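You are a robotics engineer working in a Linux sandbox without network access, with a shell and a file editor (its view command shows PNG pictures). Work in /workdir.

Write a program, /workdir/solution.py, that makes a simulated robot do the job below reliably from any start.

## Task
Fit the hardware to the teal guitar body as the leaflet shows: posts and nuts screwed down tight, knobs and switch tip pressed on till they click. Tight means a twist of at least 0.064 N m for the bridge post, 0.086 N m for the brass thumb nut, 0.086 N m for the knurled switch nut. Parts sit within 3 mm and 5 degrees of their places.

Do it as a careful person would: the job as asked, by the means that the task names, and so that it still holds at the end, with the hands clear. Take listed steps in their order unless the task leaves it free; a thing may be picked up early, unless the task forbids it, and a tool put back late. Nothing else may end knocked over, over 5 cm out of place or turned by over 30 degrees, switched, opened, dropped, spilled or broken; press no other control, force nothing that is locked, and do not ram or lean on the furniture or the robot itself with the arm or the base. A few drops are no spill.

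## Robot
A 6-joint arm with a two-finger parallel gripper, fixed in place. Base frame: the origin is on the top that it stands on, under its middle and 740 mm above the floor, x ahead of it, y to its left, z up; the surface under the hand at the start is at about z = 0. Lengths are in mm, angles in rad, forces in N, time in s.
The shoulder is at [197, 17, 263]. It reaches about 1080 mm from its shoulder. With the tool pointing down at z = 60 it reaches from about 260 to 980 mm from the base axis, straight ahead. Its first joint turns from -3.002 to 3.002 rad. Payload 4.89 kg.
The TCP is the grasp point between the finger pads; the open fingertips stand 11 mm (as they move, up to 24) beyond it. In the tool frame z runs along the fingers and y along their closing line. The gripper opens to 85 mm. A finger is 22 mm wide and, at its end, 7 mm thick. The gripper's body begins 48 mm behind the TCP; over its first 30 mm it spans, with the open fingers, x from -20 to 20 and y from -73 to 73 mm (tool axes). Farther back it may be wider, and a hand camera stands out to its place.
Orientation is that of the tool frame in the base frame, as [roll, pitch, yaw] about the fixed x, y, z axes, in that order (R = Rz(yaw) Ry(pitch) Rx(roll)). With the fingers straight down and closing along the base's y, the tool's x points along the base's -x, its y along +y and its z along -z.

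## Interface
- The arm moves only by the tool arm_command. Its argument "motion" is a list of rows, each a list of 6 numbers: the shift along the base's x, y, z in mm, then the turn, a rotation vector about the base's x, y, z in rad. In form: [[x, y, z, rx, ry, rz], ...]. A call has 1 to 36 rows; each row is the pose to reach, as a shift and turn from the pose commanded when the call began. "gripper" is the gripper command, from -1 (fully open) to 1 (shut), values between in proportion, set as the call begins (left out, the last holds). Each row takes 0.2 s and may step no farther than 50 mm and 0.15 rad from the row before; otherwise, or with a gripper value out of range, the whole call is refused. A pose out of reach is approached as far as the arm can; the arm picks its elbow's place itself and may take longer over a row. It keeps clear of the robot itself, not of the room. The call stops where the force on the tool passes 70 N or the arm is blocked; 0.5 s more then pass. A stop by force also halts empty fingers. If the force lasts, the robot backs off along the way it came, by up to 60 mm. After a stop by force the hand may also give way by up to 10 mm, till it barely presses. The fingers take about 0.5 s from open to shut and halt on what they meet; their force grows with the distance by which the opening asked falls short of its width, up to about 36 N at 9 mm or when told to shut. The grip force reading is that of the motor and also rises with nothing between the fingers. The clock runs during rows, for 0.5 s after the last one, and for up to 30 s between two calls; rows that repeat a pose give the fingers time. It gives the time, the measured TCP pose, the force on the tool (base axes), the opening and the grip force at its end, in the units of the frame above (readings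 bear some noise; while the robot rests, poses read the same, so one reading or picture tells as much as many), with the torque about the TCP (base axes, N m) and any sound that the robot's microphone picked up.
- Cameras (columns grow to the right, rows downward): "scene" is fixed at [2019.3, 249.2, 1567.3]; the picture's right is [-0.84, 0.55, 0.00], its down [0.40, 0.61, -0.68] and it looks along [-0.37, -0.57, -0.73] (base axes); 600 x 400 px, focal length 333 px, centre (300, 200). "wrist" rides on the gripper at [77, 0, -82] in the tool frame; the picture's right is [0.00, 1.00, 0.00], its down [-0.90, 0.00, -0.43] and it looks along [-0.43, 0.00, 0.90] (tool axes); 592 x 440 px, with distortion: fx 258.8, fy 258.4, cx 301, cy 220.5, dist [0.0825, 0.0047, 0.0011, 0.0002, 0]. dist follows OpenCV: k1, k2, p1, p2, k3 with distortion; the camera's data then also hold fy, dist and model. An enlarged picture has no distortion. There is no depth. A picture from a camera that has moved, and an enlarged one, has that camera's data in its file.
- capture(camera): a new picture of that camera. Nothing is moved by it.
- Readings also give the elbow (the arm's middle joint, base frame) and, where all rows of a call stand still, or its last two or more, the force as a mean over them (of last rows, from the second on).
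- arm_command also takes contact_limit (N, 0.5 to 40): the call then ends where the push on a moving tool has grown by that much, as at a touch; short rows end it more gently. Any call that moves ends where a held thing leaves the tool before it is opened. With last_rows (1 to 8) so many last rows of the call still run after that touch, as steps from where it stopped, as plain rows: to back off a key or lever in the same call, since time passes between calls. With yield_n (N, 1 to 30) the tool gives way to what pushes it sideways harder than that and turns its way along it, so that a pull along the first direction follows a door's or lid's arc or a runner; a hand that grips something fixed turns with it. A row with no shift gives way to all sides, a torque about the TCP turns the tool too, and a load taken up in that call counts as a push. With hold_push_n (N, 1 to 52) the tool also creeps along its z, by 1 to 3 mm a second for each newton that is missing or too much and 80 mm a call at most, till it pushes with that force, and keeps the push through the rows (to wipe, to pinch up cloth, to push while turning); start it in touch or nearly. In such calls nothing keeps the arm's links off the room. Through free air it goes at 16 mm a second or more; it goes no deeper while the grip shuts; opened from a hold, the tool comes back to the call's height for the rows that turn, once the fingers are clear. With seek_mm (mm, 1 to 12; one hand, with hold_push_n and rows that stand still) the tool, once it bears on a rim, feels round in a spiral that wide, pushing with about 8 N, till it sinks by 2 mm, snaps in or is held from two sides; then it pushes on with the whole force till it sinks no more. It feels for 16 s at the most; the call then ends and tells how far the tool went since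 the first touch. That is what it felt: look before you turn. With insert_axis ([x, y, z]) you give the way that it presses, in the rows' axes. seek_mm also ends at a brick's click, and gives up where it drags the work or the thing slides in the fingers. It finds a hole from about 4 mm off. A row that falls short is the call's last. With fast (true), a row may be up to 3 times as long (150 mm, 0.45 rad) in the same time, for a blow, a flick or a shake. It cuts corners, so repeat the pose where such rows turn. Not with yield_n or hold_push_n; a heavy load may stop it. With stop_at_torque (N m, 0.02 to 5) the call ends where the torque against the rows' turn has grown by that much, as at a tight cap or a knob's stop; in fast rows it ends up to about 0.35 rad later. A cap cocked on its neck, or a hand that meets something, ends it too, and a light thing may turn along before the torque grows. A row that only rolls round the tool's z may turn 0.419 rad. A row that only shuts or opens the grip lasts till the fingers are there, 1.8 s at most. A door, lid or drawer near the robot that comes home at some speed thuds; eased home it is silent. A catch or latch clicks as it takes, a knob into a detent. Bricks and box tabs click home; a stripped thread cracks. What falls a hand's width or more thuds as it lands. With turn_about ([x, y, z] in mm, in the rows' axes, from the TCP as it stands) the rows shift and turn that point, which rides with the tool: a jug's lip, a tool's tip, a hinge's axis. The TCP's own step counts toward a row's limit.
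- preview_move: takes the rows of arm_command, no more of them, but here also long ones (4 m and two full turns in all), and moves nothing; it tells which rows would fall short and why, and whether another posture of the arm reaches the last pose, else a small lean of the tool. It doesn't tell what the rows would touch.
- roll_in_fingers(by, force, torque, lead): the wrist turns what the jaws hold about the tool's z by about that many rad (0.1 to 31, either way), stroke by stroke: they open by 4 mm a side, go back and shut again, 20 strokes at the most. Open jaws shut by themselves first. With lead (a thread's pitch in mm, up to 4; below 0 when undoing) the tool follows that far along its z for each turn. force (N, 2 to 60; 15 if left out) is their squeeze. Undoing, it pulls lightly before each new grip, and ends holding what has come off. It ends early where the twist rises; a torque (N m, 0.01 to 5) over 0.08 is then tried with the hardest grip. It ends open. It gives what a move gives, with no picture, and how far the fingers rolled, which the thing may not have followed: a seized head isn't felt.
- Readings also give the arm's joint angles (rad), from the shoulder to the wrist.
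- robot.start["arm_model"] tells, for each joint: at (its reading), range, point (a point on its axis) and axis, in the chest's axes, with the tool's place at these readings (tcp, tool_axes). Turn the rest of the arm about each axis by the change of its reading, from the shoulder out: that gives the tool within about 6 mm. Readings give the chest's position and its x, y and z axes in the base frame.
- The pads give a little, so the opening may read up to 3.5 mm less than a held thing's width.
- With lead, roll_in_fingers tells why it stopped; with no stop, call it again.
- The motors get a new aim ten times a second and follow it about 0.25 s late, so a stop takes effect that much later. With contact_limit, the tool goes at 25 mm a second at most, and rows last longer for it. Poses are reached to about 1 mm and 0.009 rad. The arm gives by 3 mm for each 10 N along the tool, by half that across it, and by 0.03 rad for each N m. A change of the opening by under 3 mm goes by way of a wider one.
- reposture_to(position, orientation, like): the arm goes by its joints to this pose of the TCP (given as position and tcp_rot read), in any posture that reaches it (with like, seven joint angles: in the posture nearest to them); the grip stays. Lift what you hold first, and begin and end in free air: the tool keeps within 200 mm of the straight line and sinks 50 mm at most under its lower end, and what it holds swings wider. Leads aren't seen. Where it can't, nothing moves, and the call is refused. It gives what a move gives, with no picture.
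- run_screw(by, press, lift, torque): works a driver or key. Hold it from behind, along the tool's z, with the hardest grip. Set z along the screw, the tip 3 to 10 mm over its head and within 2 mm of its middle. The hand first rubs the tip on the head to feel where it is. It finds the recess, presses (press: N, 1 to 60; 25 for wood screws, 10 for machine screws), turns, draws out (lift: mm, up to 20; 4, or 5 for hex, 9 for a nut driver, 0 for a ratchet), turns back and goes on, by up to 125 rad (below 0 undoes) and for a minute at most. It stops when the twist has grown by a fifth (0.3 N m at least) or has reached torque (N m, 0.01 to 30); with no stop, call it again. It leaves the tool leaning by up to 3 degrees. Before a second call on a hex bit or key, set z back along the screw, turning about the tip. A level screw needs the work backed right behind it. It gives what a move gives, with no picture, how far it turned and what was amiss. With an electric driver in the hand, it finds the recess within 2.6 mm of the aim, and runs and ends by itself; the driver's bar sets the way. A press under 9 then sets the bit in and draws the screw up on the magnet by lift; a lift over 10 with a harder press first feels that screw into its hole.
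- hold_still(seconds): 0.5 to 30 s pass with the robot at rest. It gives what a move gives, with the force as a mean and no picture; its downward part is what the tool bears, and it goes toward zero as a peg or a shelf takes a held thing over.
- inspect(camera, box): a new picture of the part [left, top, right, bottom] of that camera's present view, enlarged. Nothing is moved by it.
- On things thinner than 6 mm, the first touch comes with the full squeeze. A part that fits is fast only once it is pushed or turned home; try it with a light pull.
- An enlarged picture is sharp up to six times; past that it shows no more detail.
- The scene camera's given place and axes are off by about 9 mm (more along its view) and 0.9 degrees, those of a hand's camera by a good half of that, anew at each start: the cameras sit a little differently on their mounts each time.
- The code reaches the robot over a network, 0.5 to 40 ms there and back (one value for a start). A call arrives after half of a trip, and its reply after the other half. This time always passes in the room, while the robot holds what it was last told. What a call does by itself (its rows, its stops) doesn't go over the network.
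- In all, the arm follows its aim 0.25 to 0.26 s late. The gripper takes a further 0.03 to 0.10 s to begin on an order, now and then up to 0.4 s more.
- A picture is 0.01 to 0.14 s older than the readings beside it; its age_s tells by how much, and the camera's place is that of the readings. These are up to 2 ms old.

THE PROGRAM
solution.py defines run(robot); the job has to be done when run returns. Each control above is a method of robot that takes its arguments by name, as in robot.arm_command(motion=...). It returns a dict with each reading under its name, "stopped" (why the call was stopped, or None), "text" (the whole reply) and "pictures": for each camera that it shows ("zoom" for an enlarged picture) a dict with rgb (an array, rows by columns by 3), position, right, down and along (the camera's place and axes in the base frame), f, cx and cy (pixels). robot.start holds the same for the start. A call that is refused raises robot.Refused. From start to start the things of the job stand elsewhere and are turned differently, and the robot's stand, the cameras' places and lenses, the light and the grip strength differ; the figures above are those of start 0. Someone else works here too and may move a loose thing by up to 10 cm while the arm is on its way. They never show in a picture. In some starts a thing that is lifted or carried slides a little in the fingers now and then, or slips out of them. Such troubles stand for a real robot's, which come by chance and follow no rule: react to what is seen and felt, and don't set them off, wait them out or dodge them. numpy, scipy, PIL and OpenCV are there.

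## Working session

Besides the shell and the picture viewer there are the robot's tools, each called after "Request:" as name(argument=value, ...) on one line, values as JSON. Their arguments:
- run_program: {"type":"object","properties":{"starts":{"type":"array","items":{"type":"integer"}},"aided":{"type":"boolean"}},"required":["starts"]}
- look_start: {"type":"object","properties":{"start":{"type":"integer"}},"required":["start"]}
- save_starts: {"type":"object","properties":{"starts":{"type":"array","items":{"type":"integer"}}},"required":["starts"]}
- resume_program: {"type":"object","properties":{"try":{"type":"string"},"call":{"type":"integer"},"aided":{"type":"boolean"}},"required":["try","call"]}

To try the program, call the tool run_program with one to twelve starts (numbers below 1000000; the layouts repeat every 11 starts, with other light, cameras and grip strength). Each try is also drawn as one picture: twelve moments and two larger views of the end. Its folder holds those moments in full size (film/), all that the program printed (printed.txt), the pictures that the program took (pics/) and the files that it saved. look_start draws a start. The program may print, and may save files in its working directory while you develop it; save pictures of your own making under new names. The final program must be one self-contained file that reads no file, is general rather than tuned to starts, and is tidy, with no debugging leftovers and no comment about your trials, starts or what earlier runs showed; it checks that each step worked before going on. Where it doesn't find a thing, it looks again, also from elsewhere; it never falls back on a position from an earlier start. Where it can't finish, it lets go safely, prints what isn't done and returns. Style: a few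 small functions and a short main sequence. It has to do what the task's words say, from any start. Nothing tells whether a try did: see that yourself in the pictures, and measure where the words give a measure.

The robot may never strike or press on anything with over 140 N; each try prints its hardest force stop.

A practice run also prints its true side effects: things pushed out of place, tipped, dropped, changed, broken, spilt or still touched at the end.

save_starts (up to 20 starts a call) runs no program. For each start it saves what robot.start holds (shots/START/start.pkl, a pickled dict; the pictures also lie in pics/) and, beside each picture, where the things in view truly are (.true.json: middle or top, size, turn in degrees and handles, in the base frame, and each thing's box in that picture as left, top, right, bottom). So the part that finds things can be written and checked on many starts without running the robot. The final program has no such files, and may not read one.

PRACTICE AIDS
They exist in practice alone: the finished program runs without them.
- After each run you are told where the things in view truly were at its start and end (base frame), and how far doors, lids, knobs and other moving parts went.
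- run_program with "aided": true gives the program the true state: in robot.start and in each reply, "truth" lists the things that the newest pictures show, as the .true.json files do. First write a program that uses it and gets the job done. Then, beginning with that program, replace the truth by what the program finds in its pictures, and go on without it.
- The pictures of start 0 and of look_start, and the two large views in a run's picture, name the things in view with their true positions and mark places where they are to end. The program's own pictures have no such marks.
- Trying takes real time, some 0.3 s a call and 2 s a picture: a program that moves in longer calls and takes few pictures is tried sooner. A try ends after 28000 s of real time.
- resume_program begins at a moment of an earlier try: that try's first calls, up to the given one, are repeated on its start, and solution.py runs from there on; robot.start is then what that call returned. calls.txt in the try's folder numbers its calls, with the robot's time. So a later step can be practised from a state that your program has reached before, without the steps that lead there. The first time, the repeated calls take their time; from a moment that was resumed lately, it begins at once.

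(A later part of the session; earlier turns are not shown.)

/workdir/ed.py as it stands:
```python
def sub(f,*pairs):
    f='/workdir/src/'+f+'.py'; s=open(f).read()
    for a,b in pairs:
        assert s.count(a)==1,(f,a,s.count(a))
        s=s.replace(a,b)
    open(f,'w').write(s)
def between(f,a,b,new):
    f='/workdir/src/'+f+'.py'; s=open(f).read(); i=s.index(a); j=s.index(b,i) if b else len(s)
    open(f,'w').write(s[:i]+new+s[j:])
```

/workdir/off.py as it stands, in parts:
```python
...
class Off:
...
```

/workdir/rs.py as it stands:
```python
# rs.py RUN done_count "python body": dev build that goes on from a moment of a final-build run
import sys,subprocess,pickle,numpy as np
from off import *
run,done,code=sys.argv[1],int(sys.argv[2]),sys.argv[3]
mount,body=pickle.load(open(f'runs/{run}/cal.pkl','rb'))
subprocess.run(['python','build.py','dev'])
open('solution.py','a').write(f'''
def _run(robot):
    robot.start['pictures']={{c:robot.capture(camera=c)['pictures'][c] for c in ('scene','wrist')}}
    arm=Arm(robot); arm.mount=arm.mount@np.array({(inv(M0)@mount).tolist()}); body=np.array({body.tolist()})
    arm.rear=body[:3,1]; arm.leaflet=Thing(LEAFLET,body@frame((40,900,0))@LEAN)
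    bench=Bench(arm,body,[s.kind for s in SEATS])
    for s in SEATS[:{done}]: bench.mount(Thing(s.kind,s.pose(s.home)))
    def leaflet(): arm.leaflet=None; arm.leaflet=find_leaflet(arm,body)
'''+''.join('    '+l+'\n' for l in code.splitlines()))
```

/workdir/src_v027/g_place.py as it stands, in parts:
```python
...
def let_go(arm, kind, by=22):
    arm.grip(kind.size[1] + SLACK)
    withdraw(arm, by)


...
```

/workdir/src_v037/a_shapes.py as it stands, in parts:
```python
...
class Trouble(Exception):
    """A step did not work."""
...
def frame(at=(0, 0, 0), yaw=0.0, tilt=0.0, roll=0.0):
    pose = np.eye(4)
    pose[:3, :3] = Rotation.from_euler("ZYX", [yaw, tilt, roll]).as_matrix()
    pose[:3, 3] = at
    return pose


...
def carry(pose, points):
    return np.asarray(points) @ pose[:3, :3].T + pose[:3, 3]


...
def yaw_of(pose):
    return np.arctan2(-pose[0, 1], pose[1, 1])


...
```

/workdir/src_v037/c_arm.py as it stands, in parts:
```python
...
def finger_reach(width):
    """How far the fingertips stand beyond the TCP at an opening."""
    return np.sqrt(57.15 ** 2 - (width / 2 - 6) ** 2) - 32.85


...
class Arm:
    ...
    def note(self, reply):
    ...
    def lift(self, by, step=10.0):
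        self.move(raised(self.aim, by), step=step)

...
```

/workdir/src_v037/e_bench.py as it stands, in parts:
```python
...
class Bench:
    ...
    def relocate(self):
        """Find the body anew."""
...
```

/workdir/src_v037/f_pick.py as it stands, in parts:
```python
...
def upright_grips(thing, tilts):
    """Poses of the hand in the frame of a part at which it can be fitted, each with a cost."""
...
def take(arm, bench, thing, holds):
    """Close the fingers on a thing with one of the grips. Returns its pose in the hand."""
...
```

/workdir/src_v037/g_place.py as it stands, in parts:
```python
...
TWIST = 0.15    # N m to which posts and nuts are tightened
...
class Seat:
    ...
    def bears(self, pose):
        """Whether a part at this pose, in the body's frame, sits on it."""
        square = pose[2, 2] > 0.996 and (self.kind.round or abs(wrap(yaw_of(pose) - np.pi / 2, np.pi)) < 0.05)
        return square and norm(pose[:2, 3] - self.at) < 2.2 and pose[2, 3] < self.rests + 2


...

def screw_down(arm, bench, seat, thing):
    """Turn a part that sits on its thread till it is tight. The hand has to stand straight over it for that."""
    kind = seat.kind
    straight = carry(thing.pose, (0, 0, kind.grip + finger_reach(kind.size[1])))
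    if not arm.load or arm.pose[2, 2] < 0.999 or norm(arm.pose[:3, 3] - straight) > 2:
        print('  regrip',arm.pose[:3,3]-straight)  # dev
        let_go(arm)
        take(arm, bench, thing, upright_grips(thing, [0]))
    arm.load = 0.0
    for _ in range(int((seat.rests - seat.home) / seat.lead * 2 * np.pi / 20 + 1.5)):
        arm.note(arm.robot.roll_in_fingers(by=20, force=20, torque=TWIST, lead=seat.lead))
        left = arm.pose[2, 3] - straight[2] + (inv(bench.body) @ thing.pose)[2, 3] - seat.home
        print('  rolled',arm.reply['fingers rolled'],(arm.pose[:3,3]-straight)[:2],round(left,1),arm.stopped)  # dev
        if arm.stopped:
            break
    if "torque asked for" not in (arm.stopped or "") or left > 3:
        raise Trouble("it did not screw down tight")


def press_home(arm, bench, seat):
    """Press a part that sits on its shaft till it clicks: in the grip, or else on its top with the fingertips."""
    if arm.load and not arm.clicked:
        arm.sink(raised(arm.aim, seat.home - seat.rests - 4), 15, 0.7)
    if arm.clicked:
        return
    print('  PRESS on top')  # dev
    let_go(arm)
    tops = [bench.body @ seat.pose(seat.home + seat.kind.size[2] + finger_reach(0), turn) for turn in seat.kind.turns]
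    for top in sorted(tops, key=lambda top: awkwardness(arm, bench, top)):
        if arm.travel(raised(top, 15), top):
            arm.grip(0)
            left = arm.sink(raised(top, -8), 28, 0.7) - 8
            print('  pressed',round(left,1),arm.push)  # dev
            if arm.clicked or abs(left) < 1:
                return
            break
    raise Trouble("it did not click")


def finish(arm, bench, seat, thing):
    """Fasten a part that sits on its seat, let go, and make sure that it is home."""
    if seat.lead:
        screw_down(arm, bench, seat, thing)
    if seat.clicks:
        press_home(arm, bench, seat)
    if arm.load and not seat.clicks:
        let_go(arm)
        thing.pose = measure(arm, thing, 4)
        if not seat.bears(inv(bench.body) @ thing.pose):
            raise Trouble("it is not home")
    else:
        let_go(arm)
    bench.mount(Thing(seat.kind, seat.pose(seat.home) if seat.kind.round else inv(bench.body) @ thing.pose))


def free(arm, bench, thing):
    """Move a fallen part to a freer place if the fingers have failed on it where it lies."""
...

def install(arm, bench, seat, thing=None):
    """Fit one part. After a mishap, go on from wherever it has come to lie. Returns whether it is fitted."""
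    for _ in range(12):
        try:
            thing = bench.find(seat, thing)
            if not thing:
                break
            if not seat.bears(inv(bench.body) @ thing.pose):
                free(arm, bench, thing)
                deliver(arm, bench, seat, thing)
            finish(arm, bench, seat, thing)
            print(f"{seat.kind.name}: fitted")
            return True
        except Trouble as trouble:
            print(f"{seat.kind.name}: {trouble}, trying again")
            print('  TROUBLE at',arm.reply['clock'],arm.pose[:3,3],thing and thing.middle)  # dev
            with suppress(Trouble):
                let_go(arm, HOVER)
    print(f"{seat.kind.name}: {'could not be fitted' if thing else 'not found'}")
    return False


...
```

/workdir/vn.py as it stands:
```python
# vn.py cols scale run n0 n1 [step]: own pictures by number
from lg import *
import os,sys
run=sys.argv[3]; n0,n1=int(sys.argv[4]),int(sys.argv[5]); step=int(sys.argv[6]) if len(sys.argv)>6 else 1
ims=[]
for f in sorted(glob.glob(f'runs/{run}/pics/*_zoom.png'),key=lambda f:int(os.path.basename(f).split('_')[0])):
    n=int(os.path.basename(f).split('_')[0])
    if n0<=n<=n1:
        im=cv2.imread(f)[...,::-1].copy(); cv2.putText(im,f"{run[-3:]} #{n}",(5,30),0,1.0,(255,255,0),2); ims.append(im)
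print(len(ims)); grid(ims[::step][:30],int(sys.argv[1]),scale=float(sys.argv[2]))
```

```bash
cd /workdir && grep -n "SWITCH_NUT\b\|THUMB_NUT =\|POST =\|DISC =" src/a_shapes.py | head; python - <<'E'
import cv2,numpy as np
ims=[]
for n in range(211,222):
    if n==217: continue
    im=cv2.imread(f'runs/037_start{n}/film.png')[600:1000,690:1230].copy()
    cv2.putText(im,str(n),(5,390),0,1.0,(0,255,255),2); ims.append(im)
ims+= [np.zeros_like(ims[0])]*2
cv2.imwrite('v/a.png',np.vstack([np.hstack(ims[i:i+3]) for i in range(0,12,3)]))
E
ls runs/037_start211/film | head -30
```

```text
160:POST = Kind("bridge post", (18, 18, 30), 18, [circle(8.4, 18), circle(1.1, 30), circle(8.9, 12.3, shows=FOOT)],
163:THUMB_NUT = Kind("brass thumb nut", (16, 16, 10), 10, [circle(7.3, 10), circle(3.75, 10), circle(7.9, 0.5, shows=FOOT)],
174:DISC = Kind("switch disc", (33, 33, 2), 2, [circle(16.4, 2), circle(6.45, 2)], circle(11, 2), grip=-6, rest=20)
175:SWITCH_NUT = Kind("switch nut", (20, 20, 8), 8, [circle(9.3, 8), circle(6.75, 8), circle(9.9, 0.4, shows=FOOT)],
195:HOLDER_OF = {POST: POST_HOLDER, THUMB_NUT: POST_HOLDER, DISC: SWITCH_HOLDER, SWITCH_NUT: SWITCH_HOLDER, TIP: SWITCH_HOLDER}
00_0s.png
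01_23s.png
02_53s.png
03_83s.png
04_109s.png
05_143s.png
06_281s.png
07_437s.png
08_709s.png
09_1021s.png
10_1278s.png
11_1547s.png
```

View /workdir/v/a.png

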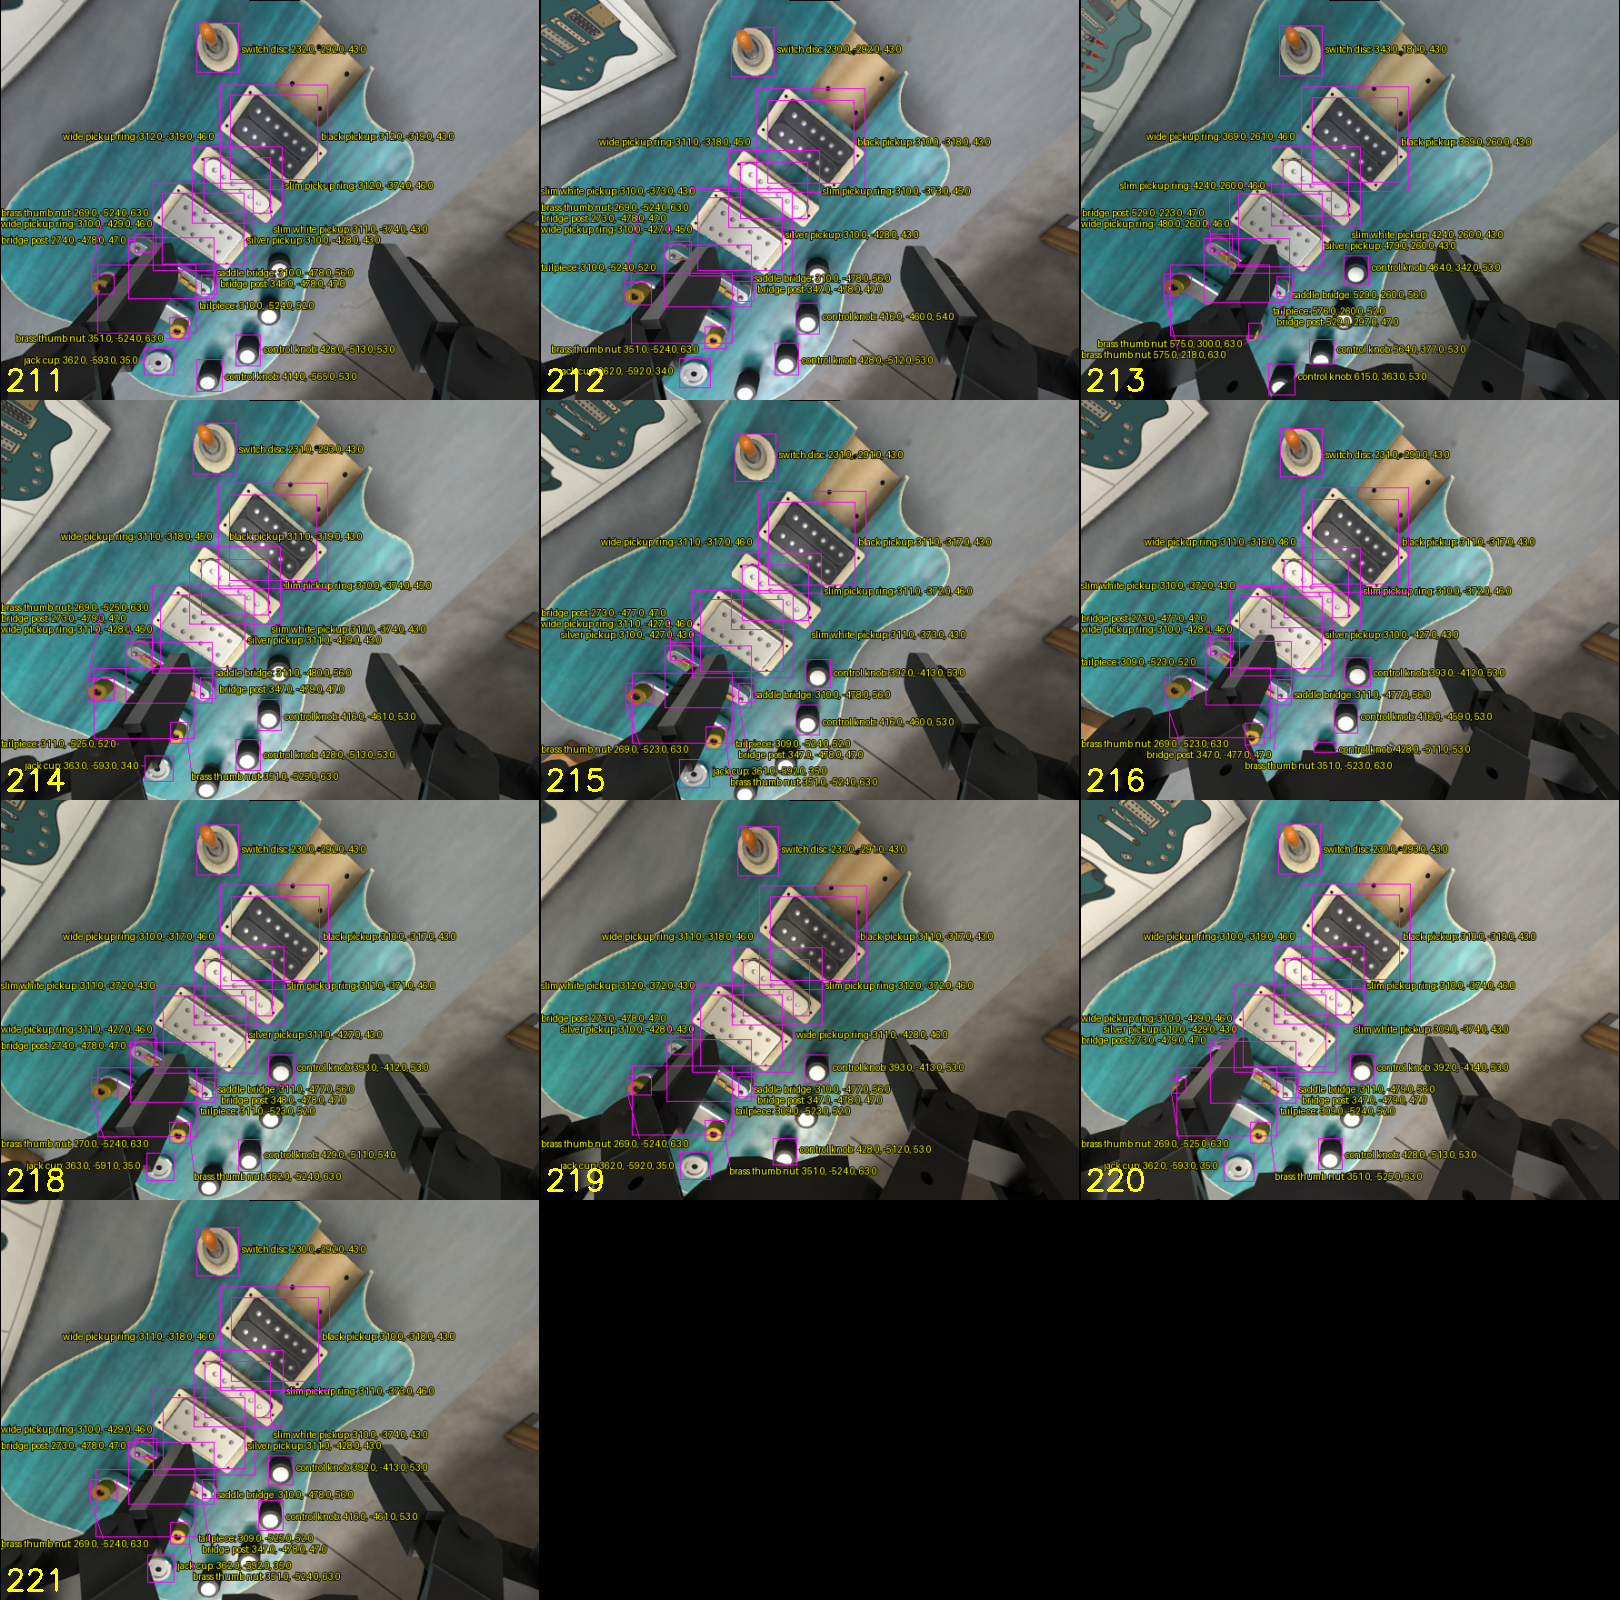

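```bash
cd /workdir && sed -n 155,195p src/a_shapes.py && cat > solution.py <<'E'
def run(robot):
    print('START', robot.start['text'])
    r = robot.hold_still(seconds=0.5) if False else None
    for k in range(2):
        r = robot.roll_in_fingers(by=20, force=20, torque=0.15, lead=1.0)
        print('ROLL', k, r['text'])
        print({k: v for k, v in r.items() if k not in ('text', 'pictures')})
    robot.capture(camera='wrist')
    robot.capture(camera='scene')
E
```

```text
        rim = slab(length / 2, width / 2, width / 2 if self.round else 1, 0)[::2, :3]
        self.hull = np.vstack([rim, rim + (0, 0, height)])


FACES = (-1.57, 1.57, 3.14)     # a long part can come to lie on either side or on its top
POST = Kind("bridge post", (18, 18, 30), 18, [circle(8.4, 18), circle(1.1, 30), circle(8.9, 12.3, shows=FOOT)],
            circle(5.5, 18), grip=12.9, rest=4, drums=((9, 12, 18), (4, 0, 12), (2, 18, 30)),
            topples=(0.6, 1.14, 1.57, 2.1), sure=0.72)
THUMB_NUT = Kind("brass thumb nut", (16, 16, 10), 10, [circle(7.3, 10), circle(3.75, 10), circle(7.9, 0.5, shows=FOOT)],
                 circle(5.5, 10), "brass", grip=4, rest=16, drums=((8, 0, 10),), topples=(1.57,))
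TAILPIECE = Kind("tailpiece", (101, 19, 12), 11.5,
                 [slab(49.8, 8.8, 8.8, 11.2), circle(3.43, 12, (-41, 0)), circle(3.43, 12, (41, 0))],
                 slab(30, 4, 1, 12), grip=2.5, drums=((8.8, 0.8, 11.2),), stretch=(41, 0), topples=(1.57,))
BRIDGE = Kind("saddle bridge", (88, 13, 12.5), 9.3,
              [slab(43.5, 6.42, 6.42, 9.2), circle(2.42, 9.4, (-37, 0)), circle(2.42, 9.4, (37, 0))],
              slab(41, 5, 5, 9.3), grip=2, drums=((6.3, 0.7, 9.2),), stretch=(37.1, 0), topples=FACES)
JACK_CUP = Kind("jack cup", (29, 29, 25.4), 25, [circle(3.25, 24.2), circle(9, 24.2), circle(9.95, 25.4),
                                                 circle(13.45, 25.4), circle(14.4, 24.4, shows=FOOT)],
                circle(6, 24), grip=15.5, drums=((14.5, 20, 25.4), (10.7, 0, 20)), topples=(1.38, 3.14), sure=0.75)
DISC = Kind("switch disc", (33, 33, 2), 2, [circle(16.4, 2), circle(6.45, 2)], circle(11, 2), grip=-6, rest=20)
SWITCH_NUT = Kind("switch nut", (20, 20, 8), 8, [circle(9.3, 8), circle(6.75, 8), circle(9.9, 0.4, shows=FOOT)],
                  circle(8, 8), grip=2.6, rest=12, drums=((10, 0, 8),), topples=(1.57,))
TIP = Kind("switch tip", (9, 9, 17), 12.5, [dome(4.5, 12.5), wall(4.5, 0, 12.5), circle(4.3, 0.3, shows=FOOT)],
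           circle(2, 14), "orange", grip=4, rest=12, drums=((4.5, 0, 12.5),), topples=(1.57,))
KNOB = Kind("control knob", (24, 24, 16), 16, [circle(7.85, 16.1), circle(11.75, 0.4, shows=FOOT)],
            circle(9.3, 14), grip=4, drums=((12, 0, 16),), topples=(1.57, 3.14))
SILVER_PICKUP = Kind("silver pickup", (70, 38, 22), 21.5, [slab(34.4, 18.4, 2.5, 21)] + poles((-9.4, 9.4)),
                     slab(30, 14.5, 1, 21.5), grip=11.5, drums=((2.5, 0.5, 21),), stretch=(31.9, 15.9), topples=FACES, sure=0.85)
BLACK_PICKUP = Kind("black pickup", (70, 38, 22), 21.5, [slab(34.7, 18.8, 2.9, 20.1)] + poles((-9.4, 9.4)),
                    slab(30, 14.5, 1, 21.5), grip=11.5, drums=((2.9, 0.3, 20.1),), stretch=(31.8, 15.9), topples=FACES, sure=0.85)
SLIM_PICKUP = Kind("slim white pickup", (70, 18, 22), 21.5, [slab(34.65, 8.7, 7.9, 21.5)] + poles((0,)),
                   slab(28, 5, 1, 21.5), grip=11.5, drums=((8.8, 0.3, 21.5),), stretch=(25.9, 0), topples=FACES, sure=0.85)
PICKUPS = SILVER_PICKUP, SLIM_PICKUP, BLACK_PICKUP
WIDE_RING = Kind("wide pickup ring", (88, 46, 7), 7, [slab(43.6, 22.9, 2.9, 7), slab(35.6, 19.6, 3.1, 7)]
                 + [circle(1.3, 7, at) for at in product((-40, 40), (-17, 17))], slab(38, 21.2, 1, 7), grip=1.5,
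                 topples=(-0.5, 0.5))
SLIM_RING = Kind("slim pickup ring", (88, 26, 7), 7, [slab(43.6, 12.95, 2.9, 7), slab(35.6, 9.65, 6.1, 7)]
                 + [circle(1.3, 7, (x, 0)) for x in (-40, 40)], slab(38, 11.2, 1, 7), grip=1.5, topples=(-0.7, 0.7))
POST_HOLDER = Kind("post holder", (176, 48, 16), 16, [slab(87.5, 23.5, 4, 15.7)], slab(80, 18, 2, 16), "wood")
SWITCH_HOLDER = Kind("switch parts holder", (140, 48, 12), 12, [slab(69.5, 23.5, 4, 11.7)], slab(64, 20, 2, 12), "wood")
HOLDER_OF = {POST: POST_HOLDER, THUMB_NUT: POST_HOLDER, DISC: SWITCH_HOLDER, SWITCH_NUT: SWITCH_HOLDER, TIP: SWITCH_HOLDER}
```

Request:
resume_program(try="037_start217", call=357)

```text
start 217: the program ran to its end; ended at 1044 s after 4 calls; force stops 0; side effects: none; picture: runs/038_start217/film.png
truly, at the start (base frame, mm): black pickup middle [227.0, 377.0, 11.0], turned -164.0 degrees; wide pickup ring middle [198.0, 267.0, 4.0], turned 172.0 degrees; slim white pickup middle [124.0, 388.0, 11.0], turned -154.0 degrees; slim pickup ring middle [140.0, 260.0, 4.0], turned -180.0 degrees; silver pickup middle [42.0, 387.0, 11.0], turned -148.0 degrees; wide pickup ring middle [65.0, 268.0, 4.0], turned -142.0 degrees; saddle bridge middle [724.0, 394.0, 6.0], turned -173.0 degrees; tailpiece middle [790.0, 364.0, 6.0], turned 164.0 degrees; switch disc middle [193.0, 170.0, 21.0], turned -178.0 degrees; bridge post middle [752.0, 129.0, 19.0], turned 165.0 degrees; control knob middle [720.0, 285.0, 8.0], turned 170.0 degrees; control knob middle [726.0, 218.0, 8.0], turned -178.0 degrees; knurled switch nut middle [145.0, 168.0, 16.0], turned -178.0 degrees; switch tip middle [103.0, 166.0, 21.0], turned -178.0 degrees; switch parts holder middle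 [151.0, 168.0, 12.0], turned -178.0 degrees; teal guitar body middle [479.0, 262.0, 35.0], turned -180.0 degrees
truly, at the end (base frame, mm): black pickup middle [227.0, 377.0, 11.0], turned -164.0 degrees; wide pickup ring middle [198.0, 267.0, 4.0], turned 172.0 degrees; slim white pickup middle [124.0, 388.0, 11.0], turned -154.0 degrees; slim pickup ring middle [140.0, 260.0, 4.0], turned -180.0 degrees; silver pickup middle [42.0, 387.0, 11.0], turned -148.0 degrees; wide pickup ring middle [65.0, 268.0, 4.0], turned -142.0 degrees; saddle bridge middle [529.0, 259.0, 56.0], turned 180.0 degrees; tailpiece middle [575.0, 260.0, 52.0], turned 180.0 degrees; switch disc middle [343.0, 181.0, 43.0], turned 99.0 degrees; knurled switch nut middle [343.0, 180.0, 48.0], turned 147.0 degrees; teal guitar body middle [478.0, 262.0, 35.0], turned 180.0 degrees; switch parts holder middle [151.0, 168.0, 12.0], turned -178.0 degrees; leaflet middle [388.0, -63.0, 133.0], turned 162.0 degrees
START 6.02 times; it has an f, cx and cy of its own
ROLL 0 clock: 976.2
position: [343.4, 180.5, 72.7]
tcp_rot: [-3.138, -0.007, 0.686]
ft_force: [-0.5, -0.2, -0.1]
mean force: [0.19, -0.17, -0.08]
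wrist_torque: [0.01, -0.03, 0.0]
grip_width: 29.3
grip_force: 0.1
joint angles: [0.152, 0.168, 0.0, 2.621, 2.793, 1.564, 2.608]
elbow: [130.0, 17.5, 684.7]
chest position: [-0.1, 0.1, 263.0]
chest axes: [[1.0, 0.0, 0.0], [0.0, 1.0, 0.0], [0.0, 0.0, 1.0]]
fingers rolled: 19.722
strokes: 7
{'stopped': None, 'clock': 976.2, 'position': [343.4, 180.5, 72.7], 'tcp_rot': [-3.138, -0.007, 0.686], 'ft_force': [-0.5, -0.2, -0.1], 'mean force': [0.19, -0.17, -0.08], 'wrist_torque': [0.01, -0.03, 0.0], 'grip_width': 29.3, 'grip_force': 0.1, 'joint angles': [0.152, 0.168, 0.0, 2.621, 2.793, 1.564, 2.608], 'elbow': [130.0, 17.5, 684.7], 'chest position': [-0.1, 0.1, 263.0], 'chest axes': [[1.0, 0.0, 0.0], [0.0, 1.0, 0.0], [0.0, 0.0, 1.0]], 'fingers rolled': 19.722, 'strokes': 7}
ROLL 1 clock: 1043.7
position: [343.6, 182.1, 69.6]
tcp_rot: [3.138, 0.0, 0.677]
ft_force: [0.0, 0.1, -0.3]
mean force: [-0.12, -0.48, -0.38]
wrist_torque: [-0.02, 0.02, 0.02]
grip_width: 29.3
grip_force: 0.0
joint angles: [0.164, 0.183, 0.0, 2.616, 2.803, 1.573, 2.627]
elbow: [138.1, 18.7, 682.7]
chest position: [-0.1, 0.1, 263.0]
chest axes: [[1.0, 0.0, 0.0], [0.0, 1.0, 0.0], [0.0, 0.0, 1.0]]
fingers rolled: 18.85
strokes: 7
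{'stopped': None, 'clock': 1043.7, 'position': [343.6, 182.1, 69.6], 'tcp_rot': [3.138, 0.0, 0.677], 'ft_force': [0.0, 0.1, -0.3], 'mean force': [-0.12, -0.48, -0.38], 'wrist_torque': [-0.02, 0.02, 0.02], 'grip_width': 29.3, 'grip_force': 0.0, 'joint angles': [0.164, 0.183, 0.0, 2.616, 2.803, 1.573, 2.627], 'elbow': [138.1, 18.7, 682.7], 'chest position': [-0.1, 0.1, 263.0], 'chest axes': [[1.0, 0.0, 0.0], [0.0, 1.0, 0.0], [0.0, 0.0, 1.0]], 'fingers rolled': 18.85, 'strokes': 7}
```

```bash
cd /workdir && cp sol_037.py solution.py && for r in runs/037_start*; do echo $r $(awk '{ if ($4=="roll_in_fingers") printf "%.0f ", $2-p; p=$2 }' $r/calls.txt); done; sed -n 168,208p runs/037_start215/calls.txt | grep -v preview | tr '\n' ';'; python vn.py 4 0.5 037_start215 180 232; cat off.py
```

```text
runs/037_start211 67 40 66 40 67 74 66 72 67 73
runs/037_start212 66 40 67 34 67 75 67 75 66 72
runs/037_start213 65 39 65 40 66 74 65 72 68 76
runs/037_start214 66 39 67 42 65 72 67 74 67 74
runs/037_start215 69 33 66 33 68 75 11 67 74 65 75
runs/037_start216 66 32 66 41 65 75 67 76 65 75
runs/037_start217 66 33 66 33 66 74 67 75 67 69
runs/037_start218 67 33 64 33 65 73 66 76 66 75
runs/037_start219 66 33 68 40 65 75 66 76 68 75
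runs/037_start220 68 41 65 39 68 74 66 76 68 76
runs/037_start221 66 32 69 32 68 74 65 71 65 75
169 430.0 s arm_command;170 430.0 s inspect;171 431.3 s arm_command;172 432.6 s arm_command;173 434.0 s arm_command;174 435.3 s arm_command;175 436.8 s arm_command;176 504.3 s roll_in_fingers;177 579.4 s roll_in_fingers;178 580.7 s arm_command;179 583.4 s arm_command;180 585.1 s arm_command;182 589.5 s arm_command;183 589.5 s inspect;185 593.3 s arm_command;186 593.3 s inspect;188 598.9 s arm_command;189 598.9 s inspect;191 603.2 s arm_command;192 603.3 s inspect;193 605.8 s arm_command;194 607.8 s arm_command;196 612.8 s arm_command;197 612.8 s inspect;198 614.1 s arm_command;199 615.5 s arm_command;200 617.6 s arm_command;201 618.9 s arm_command;202 618.9 s inspect;203 620.5 s arm_command;204 620.5 s inspect;205 631.8 s roll_in_fingers;206 633.1 s arm_command;207 635.2 s arm_command;11
# offline access to a final-build run: calibrated shots
from lg import *
import json,os
S=build(); from sol import *
_R=np.array([[0,1,0],[-0.9,0,-0.43],[-0.43,0,0.9]]).T
_cam=np.eye(4); _cam[:3,:3]=Rotation.from_matrix(_R).as_matrix(); _cam[:3,3]=(77,0,-82); M0=TOOL@_cam
def nums(run): return sorted(int(os.path.basename(f).split('_')[0]) for f in glob.glob(f'runs/{run}/pics/*_zoom.png'))
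class Off:
    def __init__(s,run,body):
        s.run,s.mount=run,M0; f=f'runs/{run}/cal.pkl'
        if os.path.exists(f): s.mount,s.body=pickle.load(open(f,'rb')); return
        s.q=nums(run)[2:10]; s.body=calibrate(s,body); pickle.dump((s.mount,s.body),open(f,'wb'))
    def look(s,*a,**k): return s.pic(s.q.pop(0)) if s.q else None
    def pic(s,n,width=85):
        p=json.load(open(f'runs/{s.run}/pics/{n:03d}_zoom.json')); p['rgb']=cv2.imread(f'runs/{s.run}/pics/{n:03d}_zoom.png')[...,::-1].copy()
        s.pose=camera_of(p)@inv(M0); sh=Shot(p,s.pose@s.mount); sh.raw=p['rgb']; sh.idx=n
        for pts in finger_hulls(width): sh.hide(carry(s.pose,pts))
        return sh
    def grip(s,w): pass
```

View /workdir/v/a.png

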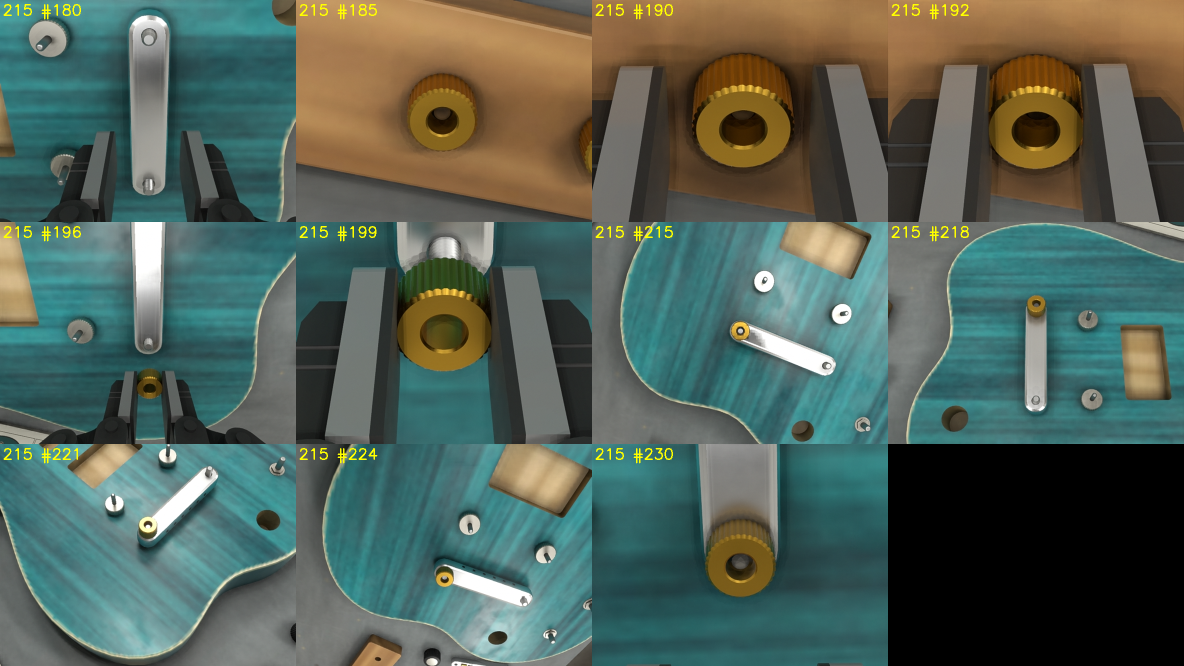

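```bash
cd /workdir && for r in runs/02[3-9]_start* runs/030*; do n=$(grep -c rolled $r/printed.txt); [ $n -gt 0 ] && echo "$r: $(grep -h 'rolled\|regrip' $r/printed.txt | sed -E 's/the twist.*/T/; s/ +/ /g; s/rolled//; s/None//' | tr '\n' '|')"; done | cut -c1-420
```

```text
runs/027_start143:   19.722 [-0.35 0.27] 2.2 |  5.445 [-0.15 -0.13] 0.7 T|  19.548 [ 0.71 -0.08] -0.9 |  5.568 [0.41 0.72] -2.1 T|  19.722 [ 0.1 -0.34] 2.6 |  18.361 [-0. -0.24] -2.5 T|  19.548 [-0.04 -0.25] 3.1 |  18.378 [ 0.76 -0.05] -1.1 T| regrip [7.3 0.29 2.85]|  19.722 [-0.4 0.39] 3.7 |  17.558 [0.2 0.69] 0.3 T|
runs/027_start144:  regrip [ 3.03 -0.2 2.49]|  19.722 [ 0.13 -0.2 ] 1.6 |  5.55 [-0.27 0.1 ] 0.1 T| regrip [ 2.01 -0.23 2.89]|  19.548 [-0.39 -0.03] 2.5 |  6.72 [-0.29 -0.13] 1.2 T| regrip [ 2.56 -0.12 2.74]|  19.722 [-0.24 0.18] 2.8 |  18.483 [-0.04 0.18] -1.3 T| regrip [-1.4 0.04 2.64]|  19.722 [-0.4 0.44] 2.2 |  18.204 [-0.4 0.04] -1.7 T| regrip [6.45 0.19 2.15]|  19.722 [0.05 0.49] 3.4 |  18.361 [0.35 0.89] 0.1 T
runs/027_start145:  regrip [-0.92 0.43 1.39]|  19.722 [0.58 0.53] 2.2 |  5.637 [-0.02 0.73] 1.1 T|  19.548 [ 0.13 -0.35] 0.2 |  5.428 [ 0.23 -0.35] -1.3 T|  19.722 [0.1 0.27] 2.9 |  18.361 [ 0.5 -0.13] -0.6 T|  19.548 [-0.09 -0.29] 4.0 |  18.012 [0.51 0.01] 1.5 T| regrip [ 6.48 -0.18 2.15]|  19.722 [-0.22 -0.58] 2.1 |  17.994 [ 0.38 -0.08] -1.2 T|
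runs/027_start146:   19.722 [0.04 0.37] 1.9 |  6.336 [-0.06 0.67] 0.1 T|  19.548 [ 0.57 -0.24] 2.1 |  5.428 [-0.03 -0.14] 0.5 T|  19.722 [0.03 0.43] 2.8 |  18.85 [-0.67 1.53] -1.0 |  1.85 [-0.37 0.43] -1.7 T|  19.548 [-0.3 0.32] 4.9 |  18.361 [0.4 0.32] 0.9 T| regrip [7.75 0.07 2.34]|  19.722 [0.15 0.87] 3.4 |  18.361 [0.65 0.57] 0.1 T|
runs/027_start147:  regrip [0.02 2.38 1.69]|  19.722 [-0.08 -0.32] 1.5 |  5.62 [ 0.22 -0.42] -0.5 T| regrip [0.53 8.08 2.29]|  19.548 [ 0.23 -0.02] -0.0 |  5.428 [ 0.13 -0.12] -1.5 T| regrip [ 0.12 -0.88 1.65]|  19.722 [0.82 0.22] 3.1 |  18.012 [ 0.02 -0.38] 0.0 T| regrip [ 0.36 -1.17 1.85]|  19.548 [-0.14 0.23] 2.2 |  18.256 [-0.24 0.03] -2.2 T| regrip [0.05 7. 1.95]|  19.722 [0.15 0. ] 3.4 |  18.012 [-0.15 0.8 ] -0
runs/027_start148:  regrip [-1.88 0.22 1.66]|  19.722 [-0.88 0.12] 2.5 |  5.445 [-0.88 0.22] 1.1 T| regrip [1.21 0.57 2.66]|  19.548 [0.51 0.37] 0.2 |  5.445 [0.41 0.77] -1.7 T| regrip [2.19 0.23 2.72]|  19.722 [-0.41 0.43] 1.6 |  18.012 [-0.81 0.53] -0.1 T| regrip [ 2.66 -0.12 1.72]|  19.548 [0.16 0.08] 2.6 |  18.012 [-0.24 0.08] -2.9 T| regrip [7.18 0.2 1.32]|  19.722 [ 0.48 -0.1 ] 4.0 |  18.012 [1.08 0.4 ] -0.1 T|
runs/027_start149:   19.722 [0.34 0.83] 2.1 |  5.428 [-0.06 0.63] 5.3 the grip shut on nothing| regrip [133.64 6.4 96.74]|  0.035 [ 0.74 -0.2 ] 0.6 T|  19.548 [-0.44 0.45] 1.2 |  5.445 [0.26 0.15] -0.4 T|  19.722 [0.25 0.07] 2.8 |  17.994 [-0.35 0.17] -0.8 T|  19.548 [0.5 0.27] 2.2 |  18.378 [0.8 0.47] -1.9 T| regrip [7.35 0.14 1.89]|  19.722 [-0.65 0.04] 0.8 |  17.575 [-0.15 0.54] -2.6 T|
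runs/027_start150:   19.722 [ 0.38 -0.19] 0.9 |  5.55 [0.18 0.31] -0.2 T|  19.548 [0.34 0.48] 0.3 |  5.55 [0.34 0.38] -1.1 T|  19.722 [0.18 0.64] 2.9 |  17.994 [-0.22 0.44] -1.0 T|  19.722 [0.12 0.33] 2.6 |  17.994 [0.42 0.53] -0.8 T| regrip [ 7.04 -0.59 2.59]|  19.722 [-0.66 0.41] 1.6 |  17.785 [-1.16 -0.59] -2.5 T|
runs/027_start151:   19.722 [-0.23 -0.42] 0.6 |  5.445 [0.07 0.08] -0.6 T|  19.722 [-0.61 0.15] 1.0 |  17.558 [-0.01 0.45] -1.9 T|  19.548 [-0.52 0.79] 1.4 |  18.186 [-0.52 0.69] -1.6 T| regrip [-0.17 2.33 2.02]|  19.722 [-0.77 0.53] 2.5 |  18.012 [-0.87 1.13] -0.7 T|
runs/027_start152:   19.722 [-0.36 0.46] 1.5 |  5.62 [-0.06 0.66] -0.5 T|  19.548 [-0.4 0.99] -0.4 |  5.428 [-0.2 0.89] -1.8 T|  19.722 [0.04 0.18] 0.9 |  18.361 [-0.26 0.28] -2.9 T|  19.548 [-0.04 0.08] 1.9 |  18.378 [0.26 0.28] -2.1 T| regrip [ 6.28 -0.42 1.11]|  19.722 [-0.32 -0.32] 4.1 |  18.012 [-0.32 -0.12] -0.1 T|
runs/027_start153:   19.722 [0.27 1.25] 0.9 |  5.445 [0.37 1.35] -0.2 T|  19.548 [0.29 0.27] -0.2 |  5.445 [-0.01 0.57] -0.2 T|  19.722 [-0.33 0.02] 1.7 |  17.994 [-0.73 0.82] -1.2 T|  19.722 [-0.07 0.33] 2.5 |  17.837 [-0.37 0.23] -0.6 T| regrip [ 9.64 -0.12 0.4 ]|  19.722 [ 0.54 -0.72] 2.3 |  18.012 [-0.06 -0.12] -1.3 T|
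runs/029_start165:   19.722 [-0.59 0.3 ] 1.6 |  5.55 [0.01 0.6 ] -0.2 T|  19.722 [-0.12 0.6 ] 2.2 |  17.994 [-0.32 0.2 ] -2.2 T|
runs/029_start168:   19.722 [-0.1 0.54] 0.6 |  5.445 [-0.5 0.44] -1.2 T|  19.548 [0.44 0.82] 1.1 |  5.445 [0.44 1.02] 0.3 T|
runs/029_start169:   19.722 [0.34 0.17] 1.0 |  5.55 [-0.26 -0.33] -0.4 T|
runs/029_start170:  regrip [-0.98 -0.24 2.64]|  19.722 [-0.68 0.06] 2.8 |  5.445 [-0.28 -0.04] 1.1 T| regrip [-1.18 -0.27 1.44]|  19.548 [-0.38 -0.07] 1.7 |  5.637 [-0.08 -0.07] 0.2 T|
runs/029_start171:   19.722 [-0.24 0.16] 2.9 |  5.637 [-0.54 0.26] 1.6 T| regrip [-1.89 0.45 2.05]|  19.722 [-0.29 0.25] 2.1 |  18.012 [-0.49 0.55] -1.8 T|
runs/029_start173:  regrip [0.1 3.27 2.24]|  19.722 [-0.2 -0.93] 2.7 |  17.541 [-0.6 -0.73] -2.1 T|
runs/030_start168:   19.722 [-0.61 0.74] 0.9 |  5.428 [-0.21 0.44] -0.3 T|  19.548 [0.63 0.46] 0.4 |  5.445 [0.23 0.86] -1.1 T|
runs/030_start169:   19.722 [-1.19 -0.64] 0.0 |  5.55 [-0.79 0.16] -1.6 T| regrip [-0.19 10.34 -1.06]|  19.548 [-0.09 0.24] 0.3 |  5.428 [-0.49 0.04] -1.3 T|
runs/030_start170:  regrip [-1.47 -0.43 1.43]|  19.722 [-0.17 -0.13] 2.4 |  6.667 [ 0.03 -0.23] 0.2 T| regrip [ 2.87 -0.25 2.33]|  19.548 [0.67 0.05] 1.2 |  5.568 [ 0.07 -0.05] -0.7 T|
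```

```bash
cd /workdir && grep -l "relocate" runs/*/printed.txt | head; grep -h "relocate" runs/*/printed.txt | head; cat src/d_body.py | sed -n 1,140p
```

```text
runs/021_start116/printed.txt
runs/021_start119/printed.txt
runs/025_start121/printed.txt
runs/025_start122/printed.txt
runs/025_start130/printed.txt
runs/027_start151/printed.txt
runs/036_start209/printed.txt
  relocate [ 310.47 -477.25    0.19] 89.83678027005696 0.6522457415967263
  relocate [ 310.19 -478.24   -0.27] 90.22186424057891 0.8400657925435118
  relocate [ 310.3  -478.24   -0.27] 90.1998052170052 0.8492303373415055
  relocate [ 310.41 -477.52   -0.27] 90.19044193272035 0.6015266647683358
  relocate [ 310.38 -480.22   -0.03] 90.02915816726987 0.9055428426137808
  relocate [ 310.24 -480.21    0.04] 89.94584993785662 0.9210738550271274
  relocate [ 310.43 -479.95   -0.02] 90.20945550021047 0.8980923694779117
  relocate [524.09 260.04  -0.08] 176.575992464555 0.6817976513098465
  relocate [522.5  262.78  -0.08] 175.94317426510898 0.6746701466726446
  relocate [ 312.73 -497.43    0.09] 96.19620371484002 0.6638165177204582
# ---------------------------------------------------------------- the body and the camera's mount

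def teal_spots(arm):
    """Spots round the robot, those first at which the scene camera sees most teal."""
    picture = arm.robot.start["pictures"]["scene"]
    shot, patch = Shot(picture, camera_of(picture)), np.array(list(product(range(-120, 121, 12), range(-120, 121, 12), [0])))

    def teal(spot):
        red, green, blue = colours(shot, frame(spot), patch).T
        tint = np.clip((np.minimum(green, blue) - red) / np.maximum(green, blue), 0, 1)
        return np.mean(tint * shot.covers(shot.pixels(spot + patch)))

    bearings = np.radians(np.arange(-120, 121, 10))
    return sorted(np.c_[arm.axis + 515 * np.c_[np.cos(bearings), np.sin(bearings)], np.full(len(bearings), TOP)], key=teal)[::-1]


def find_body(arm):
    """The rough pose of the body, from high views of where it may lie."""
    arm.lift(420 - arm.pose[2, 3], 40)
    for spot in teal_spots(arm)[:10]:
        shot = arm.look(spot, 480, 2000)
        guesses = [Thing(BODY, frame((*spot[:2], 0), yaw)) for yaw in np.radians(np.arange(0, 360, 2))]
        for body in search([shot], guesses, 330, 4.0, 2) if shot else ():
            if body.merit > 0.42 and painted(shot, BODY, body.pose) > 0.7:
                return body.pose
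    raise Trouble("the guitar body was not found")


def find_leaflet(arm, body):
    """The leaflet, which stands behind the body: the place at which its lower rim outshines what lies outside it."""
    shot = arm.look(carry(body, (40, 130, 0)), 500, 2000)
    if shot is None:
        raise Trouble("the leaflet's place is out of reach")
    rim = LEAFLET.edges[LEAFLET.edges[:, 1] < 0][::3]
    shifts = np.array(list(product(range(-200, 280, 6), range(100, 400, 5), [0])))
    found = []
    for yaw in np.radians(np.arange(-44, 45, 2)):
        inside, outside = (shot.pixels(carry(body, carry(frame(yaw=yaw) @ LEAN, rim[:, :3] + by * rim[:, 3:6]) + shifts[:, None]))
                           for by in (-4, 5))
        contrast = ((shot.sample(inside) - shot.sample(outside)).min(axis=2) * shot.covers(inside)).mean(axis=1)
        found.append(Thing(LEAFLET, body @ frame(shifts[contrast.argmax()], yaw) @ LEAN, contrast.max() / shot.grey.mean()))
    return max(found, key=merit)


def sight_body(shot, guess, edges):
    """The pose at which the body shows in a picture, though the camera's place may be well off."""
    turns = np.radians(np.arange(-4, 4.1, 1))
    rough = [search([shot], [Thing(BODY, guess @ frame((0, 0, z), yaw)) for yaw in turns], 25, 1.2)[0] for z in range(-12, 13, 4)]
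    pose, _ = fit(shot, BODY.edges, max(rough, key=merit).pose, range(6), 3.0, 10.0)
    return fit(shot, edges, pose, range(6), 2.0, 10.0)


def calibrate(arm, body):
    """Find where the camera truly sits on the hand, from views of the body's marks at several turns and
    tilts of the hand. Returns the body's pose."""
    edges, views = np.vstack(list(MARKS.values())), []
    for turn, tilt in ((0, 0.2), (0, 0.8), (1.5, 0.7), (2.3, 0.0), (-1.5, 0.7), (-1.5, -0.15), (-2.9, 0.5), (0, -0.15)):
        shot = arm.look(carry(body, (15, -25, TOP)), 215, 270, (turn,), (tilt,))
        if shot is None:
            continue
        pose, share = sight_body(shot, body, edges)
        if share > 0.55:
            points = edges[shot.covers(shot.pixels(carry(pose, edges[:, :3]))), :3][::10]
            views.append((shot, arm.pose, points, shot.pixels(carry(pose, points))))
            body = frame(pose[:3, 3], yaw_of(pose)) if len(views) == 1 else body
    if len(views) < 5:
        raise Trouble("the body's marks were not seen from enough sides")

    def unpack(change):
        return arm.mount @ nudge(change[:6]), body @ frame(change[6:9], change[9])

    def misses(change):
        mount, pose = unpack(change)
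        for shot, hand, _, _ in views:
            shot.pose = hand @ mount
        return np.concatenate([shot.pixels(carry(pose, points)) - seen for shot, _, points, seen in views]).ravel()

    result = least_squares(misses, np.zeros(10), loss="soft_l1", x_scale="jac")
    if np.median(abs(result.fun)) > 1.0:
        raise Trouble("the views of the body do not agree")
    arm.mount, body = unpack(result.x)
    return body
```

```bash
cd /workdir && python - <<'E'
from ed import *
between('src/g_place.py','def screw_down(','def press_home(','''def screw_down(arm, bench, seat, thing):
    """Turn a part that sits on its thread till it is tight. The hand has to stand straight over it for that,
    and is set back to the part's height between rolls."""
    above = seat.kind.grip + finger_reach(seat.kind.size[1])
    if not arm.load or arm.pose[2, 2] < 0.999 or norm(arm.pose[:3, 3] - carry(thing.pose, (0, 0, above))) > 2:
        print('  regrip',arm.pose[:3,3]-carry(thing.pose, (0, 0, above)))  # dev
        let_go(arm)
        take(arm, bench, thing, upright_grips(thing, [0]))
    arm.load, home = 0.0, bench.body[2, 3] + seat.home
    left = thing.pose[2, 3] - home
    for _ in range(3):
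        reply = arm.robot.roll_in_fingers(by=20, force=20, torque=TWIST, lead=seat.lead)
        arm.note(reply)
        left -= seat.lead * reply.get("fingers rolled", 0) / (2 * np.pi)
        low = home + max(left, 0) + above - arm.pose[2, 3]
        print('  rolled',arm.reply.get('fingers rolled'),(arm.pose-thing.pose)[:2,3],round(left,1),round(low,1),arm.stopped)  # dev
        if arm.stopped:
            break
        if abs(low) > 1:
            arm.lift(low)
    if "torque asked for" not in (arm.stopped or "") or left > 3:
        raise Trouble(f"it did not screw down tight ({arm.stopped})")


''')
sub('src/g_place.py',('''def install(arm, bench, seat, thing=None):''','''def seated(bench, seat, thing):
    """Whether a part sits on its seat. If it is only close by, the body may have shifted, and is first found anew."""
    pose = inv(bench.body) @ thing.pose
    if not seat.bears(pose) and norm(pose[:2, 3] - seat.at) < 20:
        with suppress(Trouble):
            bench.relocate()
    return seat.bears(inv(bench.body) @ thing.pose)


def install(arm, bench, seat, thing=None):'''),
('''            if not seat.bears(inv(bench.body) @ thing.pose):
                free(''','''            if not seated(bench, seat, thing):
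                free('''))
E
sed -n '/^def screw_down/,/^def press_home/p' src/g_place.py; cat ed.py
python - <<'E'
from off import *
o=Off('037_start217',frame((530,260,0),np.pi)); print(o.body[:3,3],np.degrees(yaw_of(o.body)))
E
python rs.py 037_start217 8 "
seat=SEATS[8]; thing=Thing(seat.kind,bench.body@seat.pose(seat.rests)); arm.load=20; arm.opening=27.0
arm.leaflet=Thing(LEAFLET,frame((388,-63,0),np.radians(162))@frame((0,-60,0))@LEAN)
import time; time.sleep(1.0)
try: screw_down(arm,bench,seat,thing)
except Trouble as t: print('TROUBLE',t,arm.text)
let_go(arm,HOVER); leaflet()
print('--- belief shifted'); bench.body=frame((5.5,0,0))@bench.body; thing.pose=bench.body@seat.pose(seat.rests)
print(install(arm,bench,seat,thing))
" && tail -22 solution.py
```

```text
def screw_down(arm, bench, seat, thing):
    """Turn a part that sits on its thread till it is tight. The hand has to stand straight over it for that."""
    kind = seat.kind
    straight = carry(thing.pose, (0, 0, kind.grip + finger_reach(kind.size[1])))
    if not arm.load or arm.pose[2, 2] < 0.999 or norm(arm.pose[:3, 3] - straight) > 2:
        print('  regrip',arm.pose[:3,3]-straight)  # dev
        let_go(arm)
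        take(arm, bench, thing, upright_grips(thing, [0]))
    arm.load = 0.0
    for _ in range(int((seat.rests - seat.home) / seat.lead * 2 * np.pi / 20 + 1.5)):
        arm.note(arm.robot.roll_in_fingers(by=20, force=20, torque=TWIST, lead=seat.lead))
        left = arm.pose[2, 3] - straight[2] + (inv(bench.body) @ thing.pose)[2, 3] - seat.home
        print('  rolled',arm.reply['fingers rolled'],(arm.pose[:3,3]-straight)[:2],round(left,1),arm.stopped)  # dev
        if arm.stopped:
            break
    if "torque asked for" not in (arm.stopped or "") or left > 3:
        raise Trouble("it did not screw down tight")


def press_home(arm, bench, seat):
def sub(f,*pairs):
    f='/workdir/src/'+f+'.py'; s=open(f).read()
    for a,b in pairs:
        assert s.count(a)==1,(f,a,s.count(a))
        s=s.replace(a,b)
    open(f,'w').write(s)
def between(f,a,b,new):
    f='/workdir/src/'+f+'.py'; s=open(f).read(); i=s.index(a); j=s.index(b,i) if b else len(s)
    open(f,'w').write(s[:i]+new+s[j:])
[529.4  260.07   0.37] -179.67260478735585
def _hunt2(self,*a):
    return _hunt(self,*a) if self.arm.reply['clock']<_CAP else None
Bench.hunt=_hunt2

def _wanted(seat): return [s is seat for s in SEATS].index(True) in range(20)

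def _run(robot):
    robot.start['pictures']={c:robot.capture(camera=c)['pictures'][c] for c in ('scene','wrist')}
    arm=Arm(robot); arm.mount=arm.mount@np.array([[0.9998950592776428, 0.014465320345836813, 0.000790531119839479, 1.1703473171406986], [-0.014462735041986821, 0.9998903408054738, -0.0031836549779117756, 3.2281473953168955], [-0.0008364970199597403, 0.003171887640730017, 0.9999946196862911, -10.93588032377778], [0.0, 0.0, 0.0, 1.0]]); body=np.array([[-0.9999836744355007, 0.0057140933204384015, 0.0, 529.402153064295], [-0.0057140933204384015, -0.9999836744355007, 0.0, 260.0660147638008], [0.0, 0.0, 0.9999999999999999, 0.3676401372404925], [0.0, 0.0, 0.0, 1.0]])
    arm.rear=body[:3,1]; arm.leaflet=Thing(LEAFLET,body@frame((40,900,0))@LEAN)
    bench=Bench(arm,body,[s.kind for s in SEATS])
    for s in SEATS[:8]: bench.mount(Thing(s.kind,s.pose(s.home)))
    def leaflet(): arm.leaflet=None; arm.leaflet=find_leaflet(arm,body)
    
    seat=SEATS[8]; thing=Thing(seat.kind,bench.body@seat.pose(seat.rests)); arm.load=20; arm.opening=27.0
    arm.leaflet=Thing(LEAFLET,frame((388,-63,0),np.radians(162))@frame((0,-60,0))@LEAN)
    import time; time.sleep(1.0)
    try: screw_down(arm,bench,seat,thing)
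    except Trouble as t: print('TROUBLE',t,arm.text)
    let_go(arm,HOVER); leaflet()
    print('--- belief shifted'); bench.body=frame((5.5,0,0))@bench.body; thing.pose=bench.body@seat.pose(seat.rests)
    print(install(arm,bench,seat,thing))
Traceback (most recent call last):
  File "<stdin>", line 2, in <module>
  File "/workdir/ed.py", line 8, in between
    f='/workdir/src/'+f+'.py'; s=open(f).read(); i=s.index(a); j=s.index(b,i) if b else len(s)
                                 ~~~~^^^
FileNotFoundError: [Errno 2] No such file or directory: '/workdir/src/src/g_place.py.py'
```

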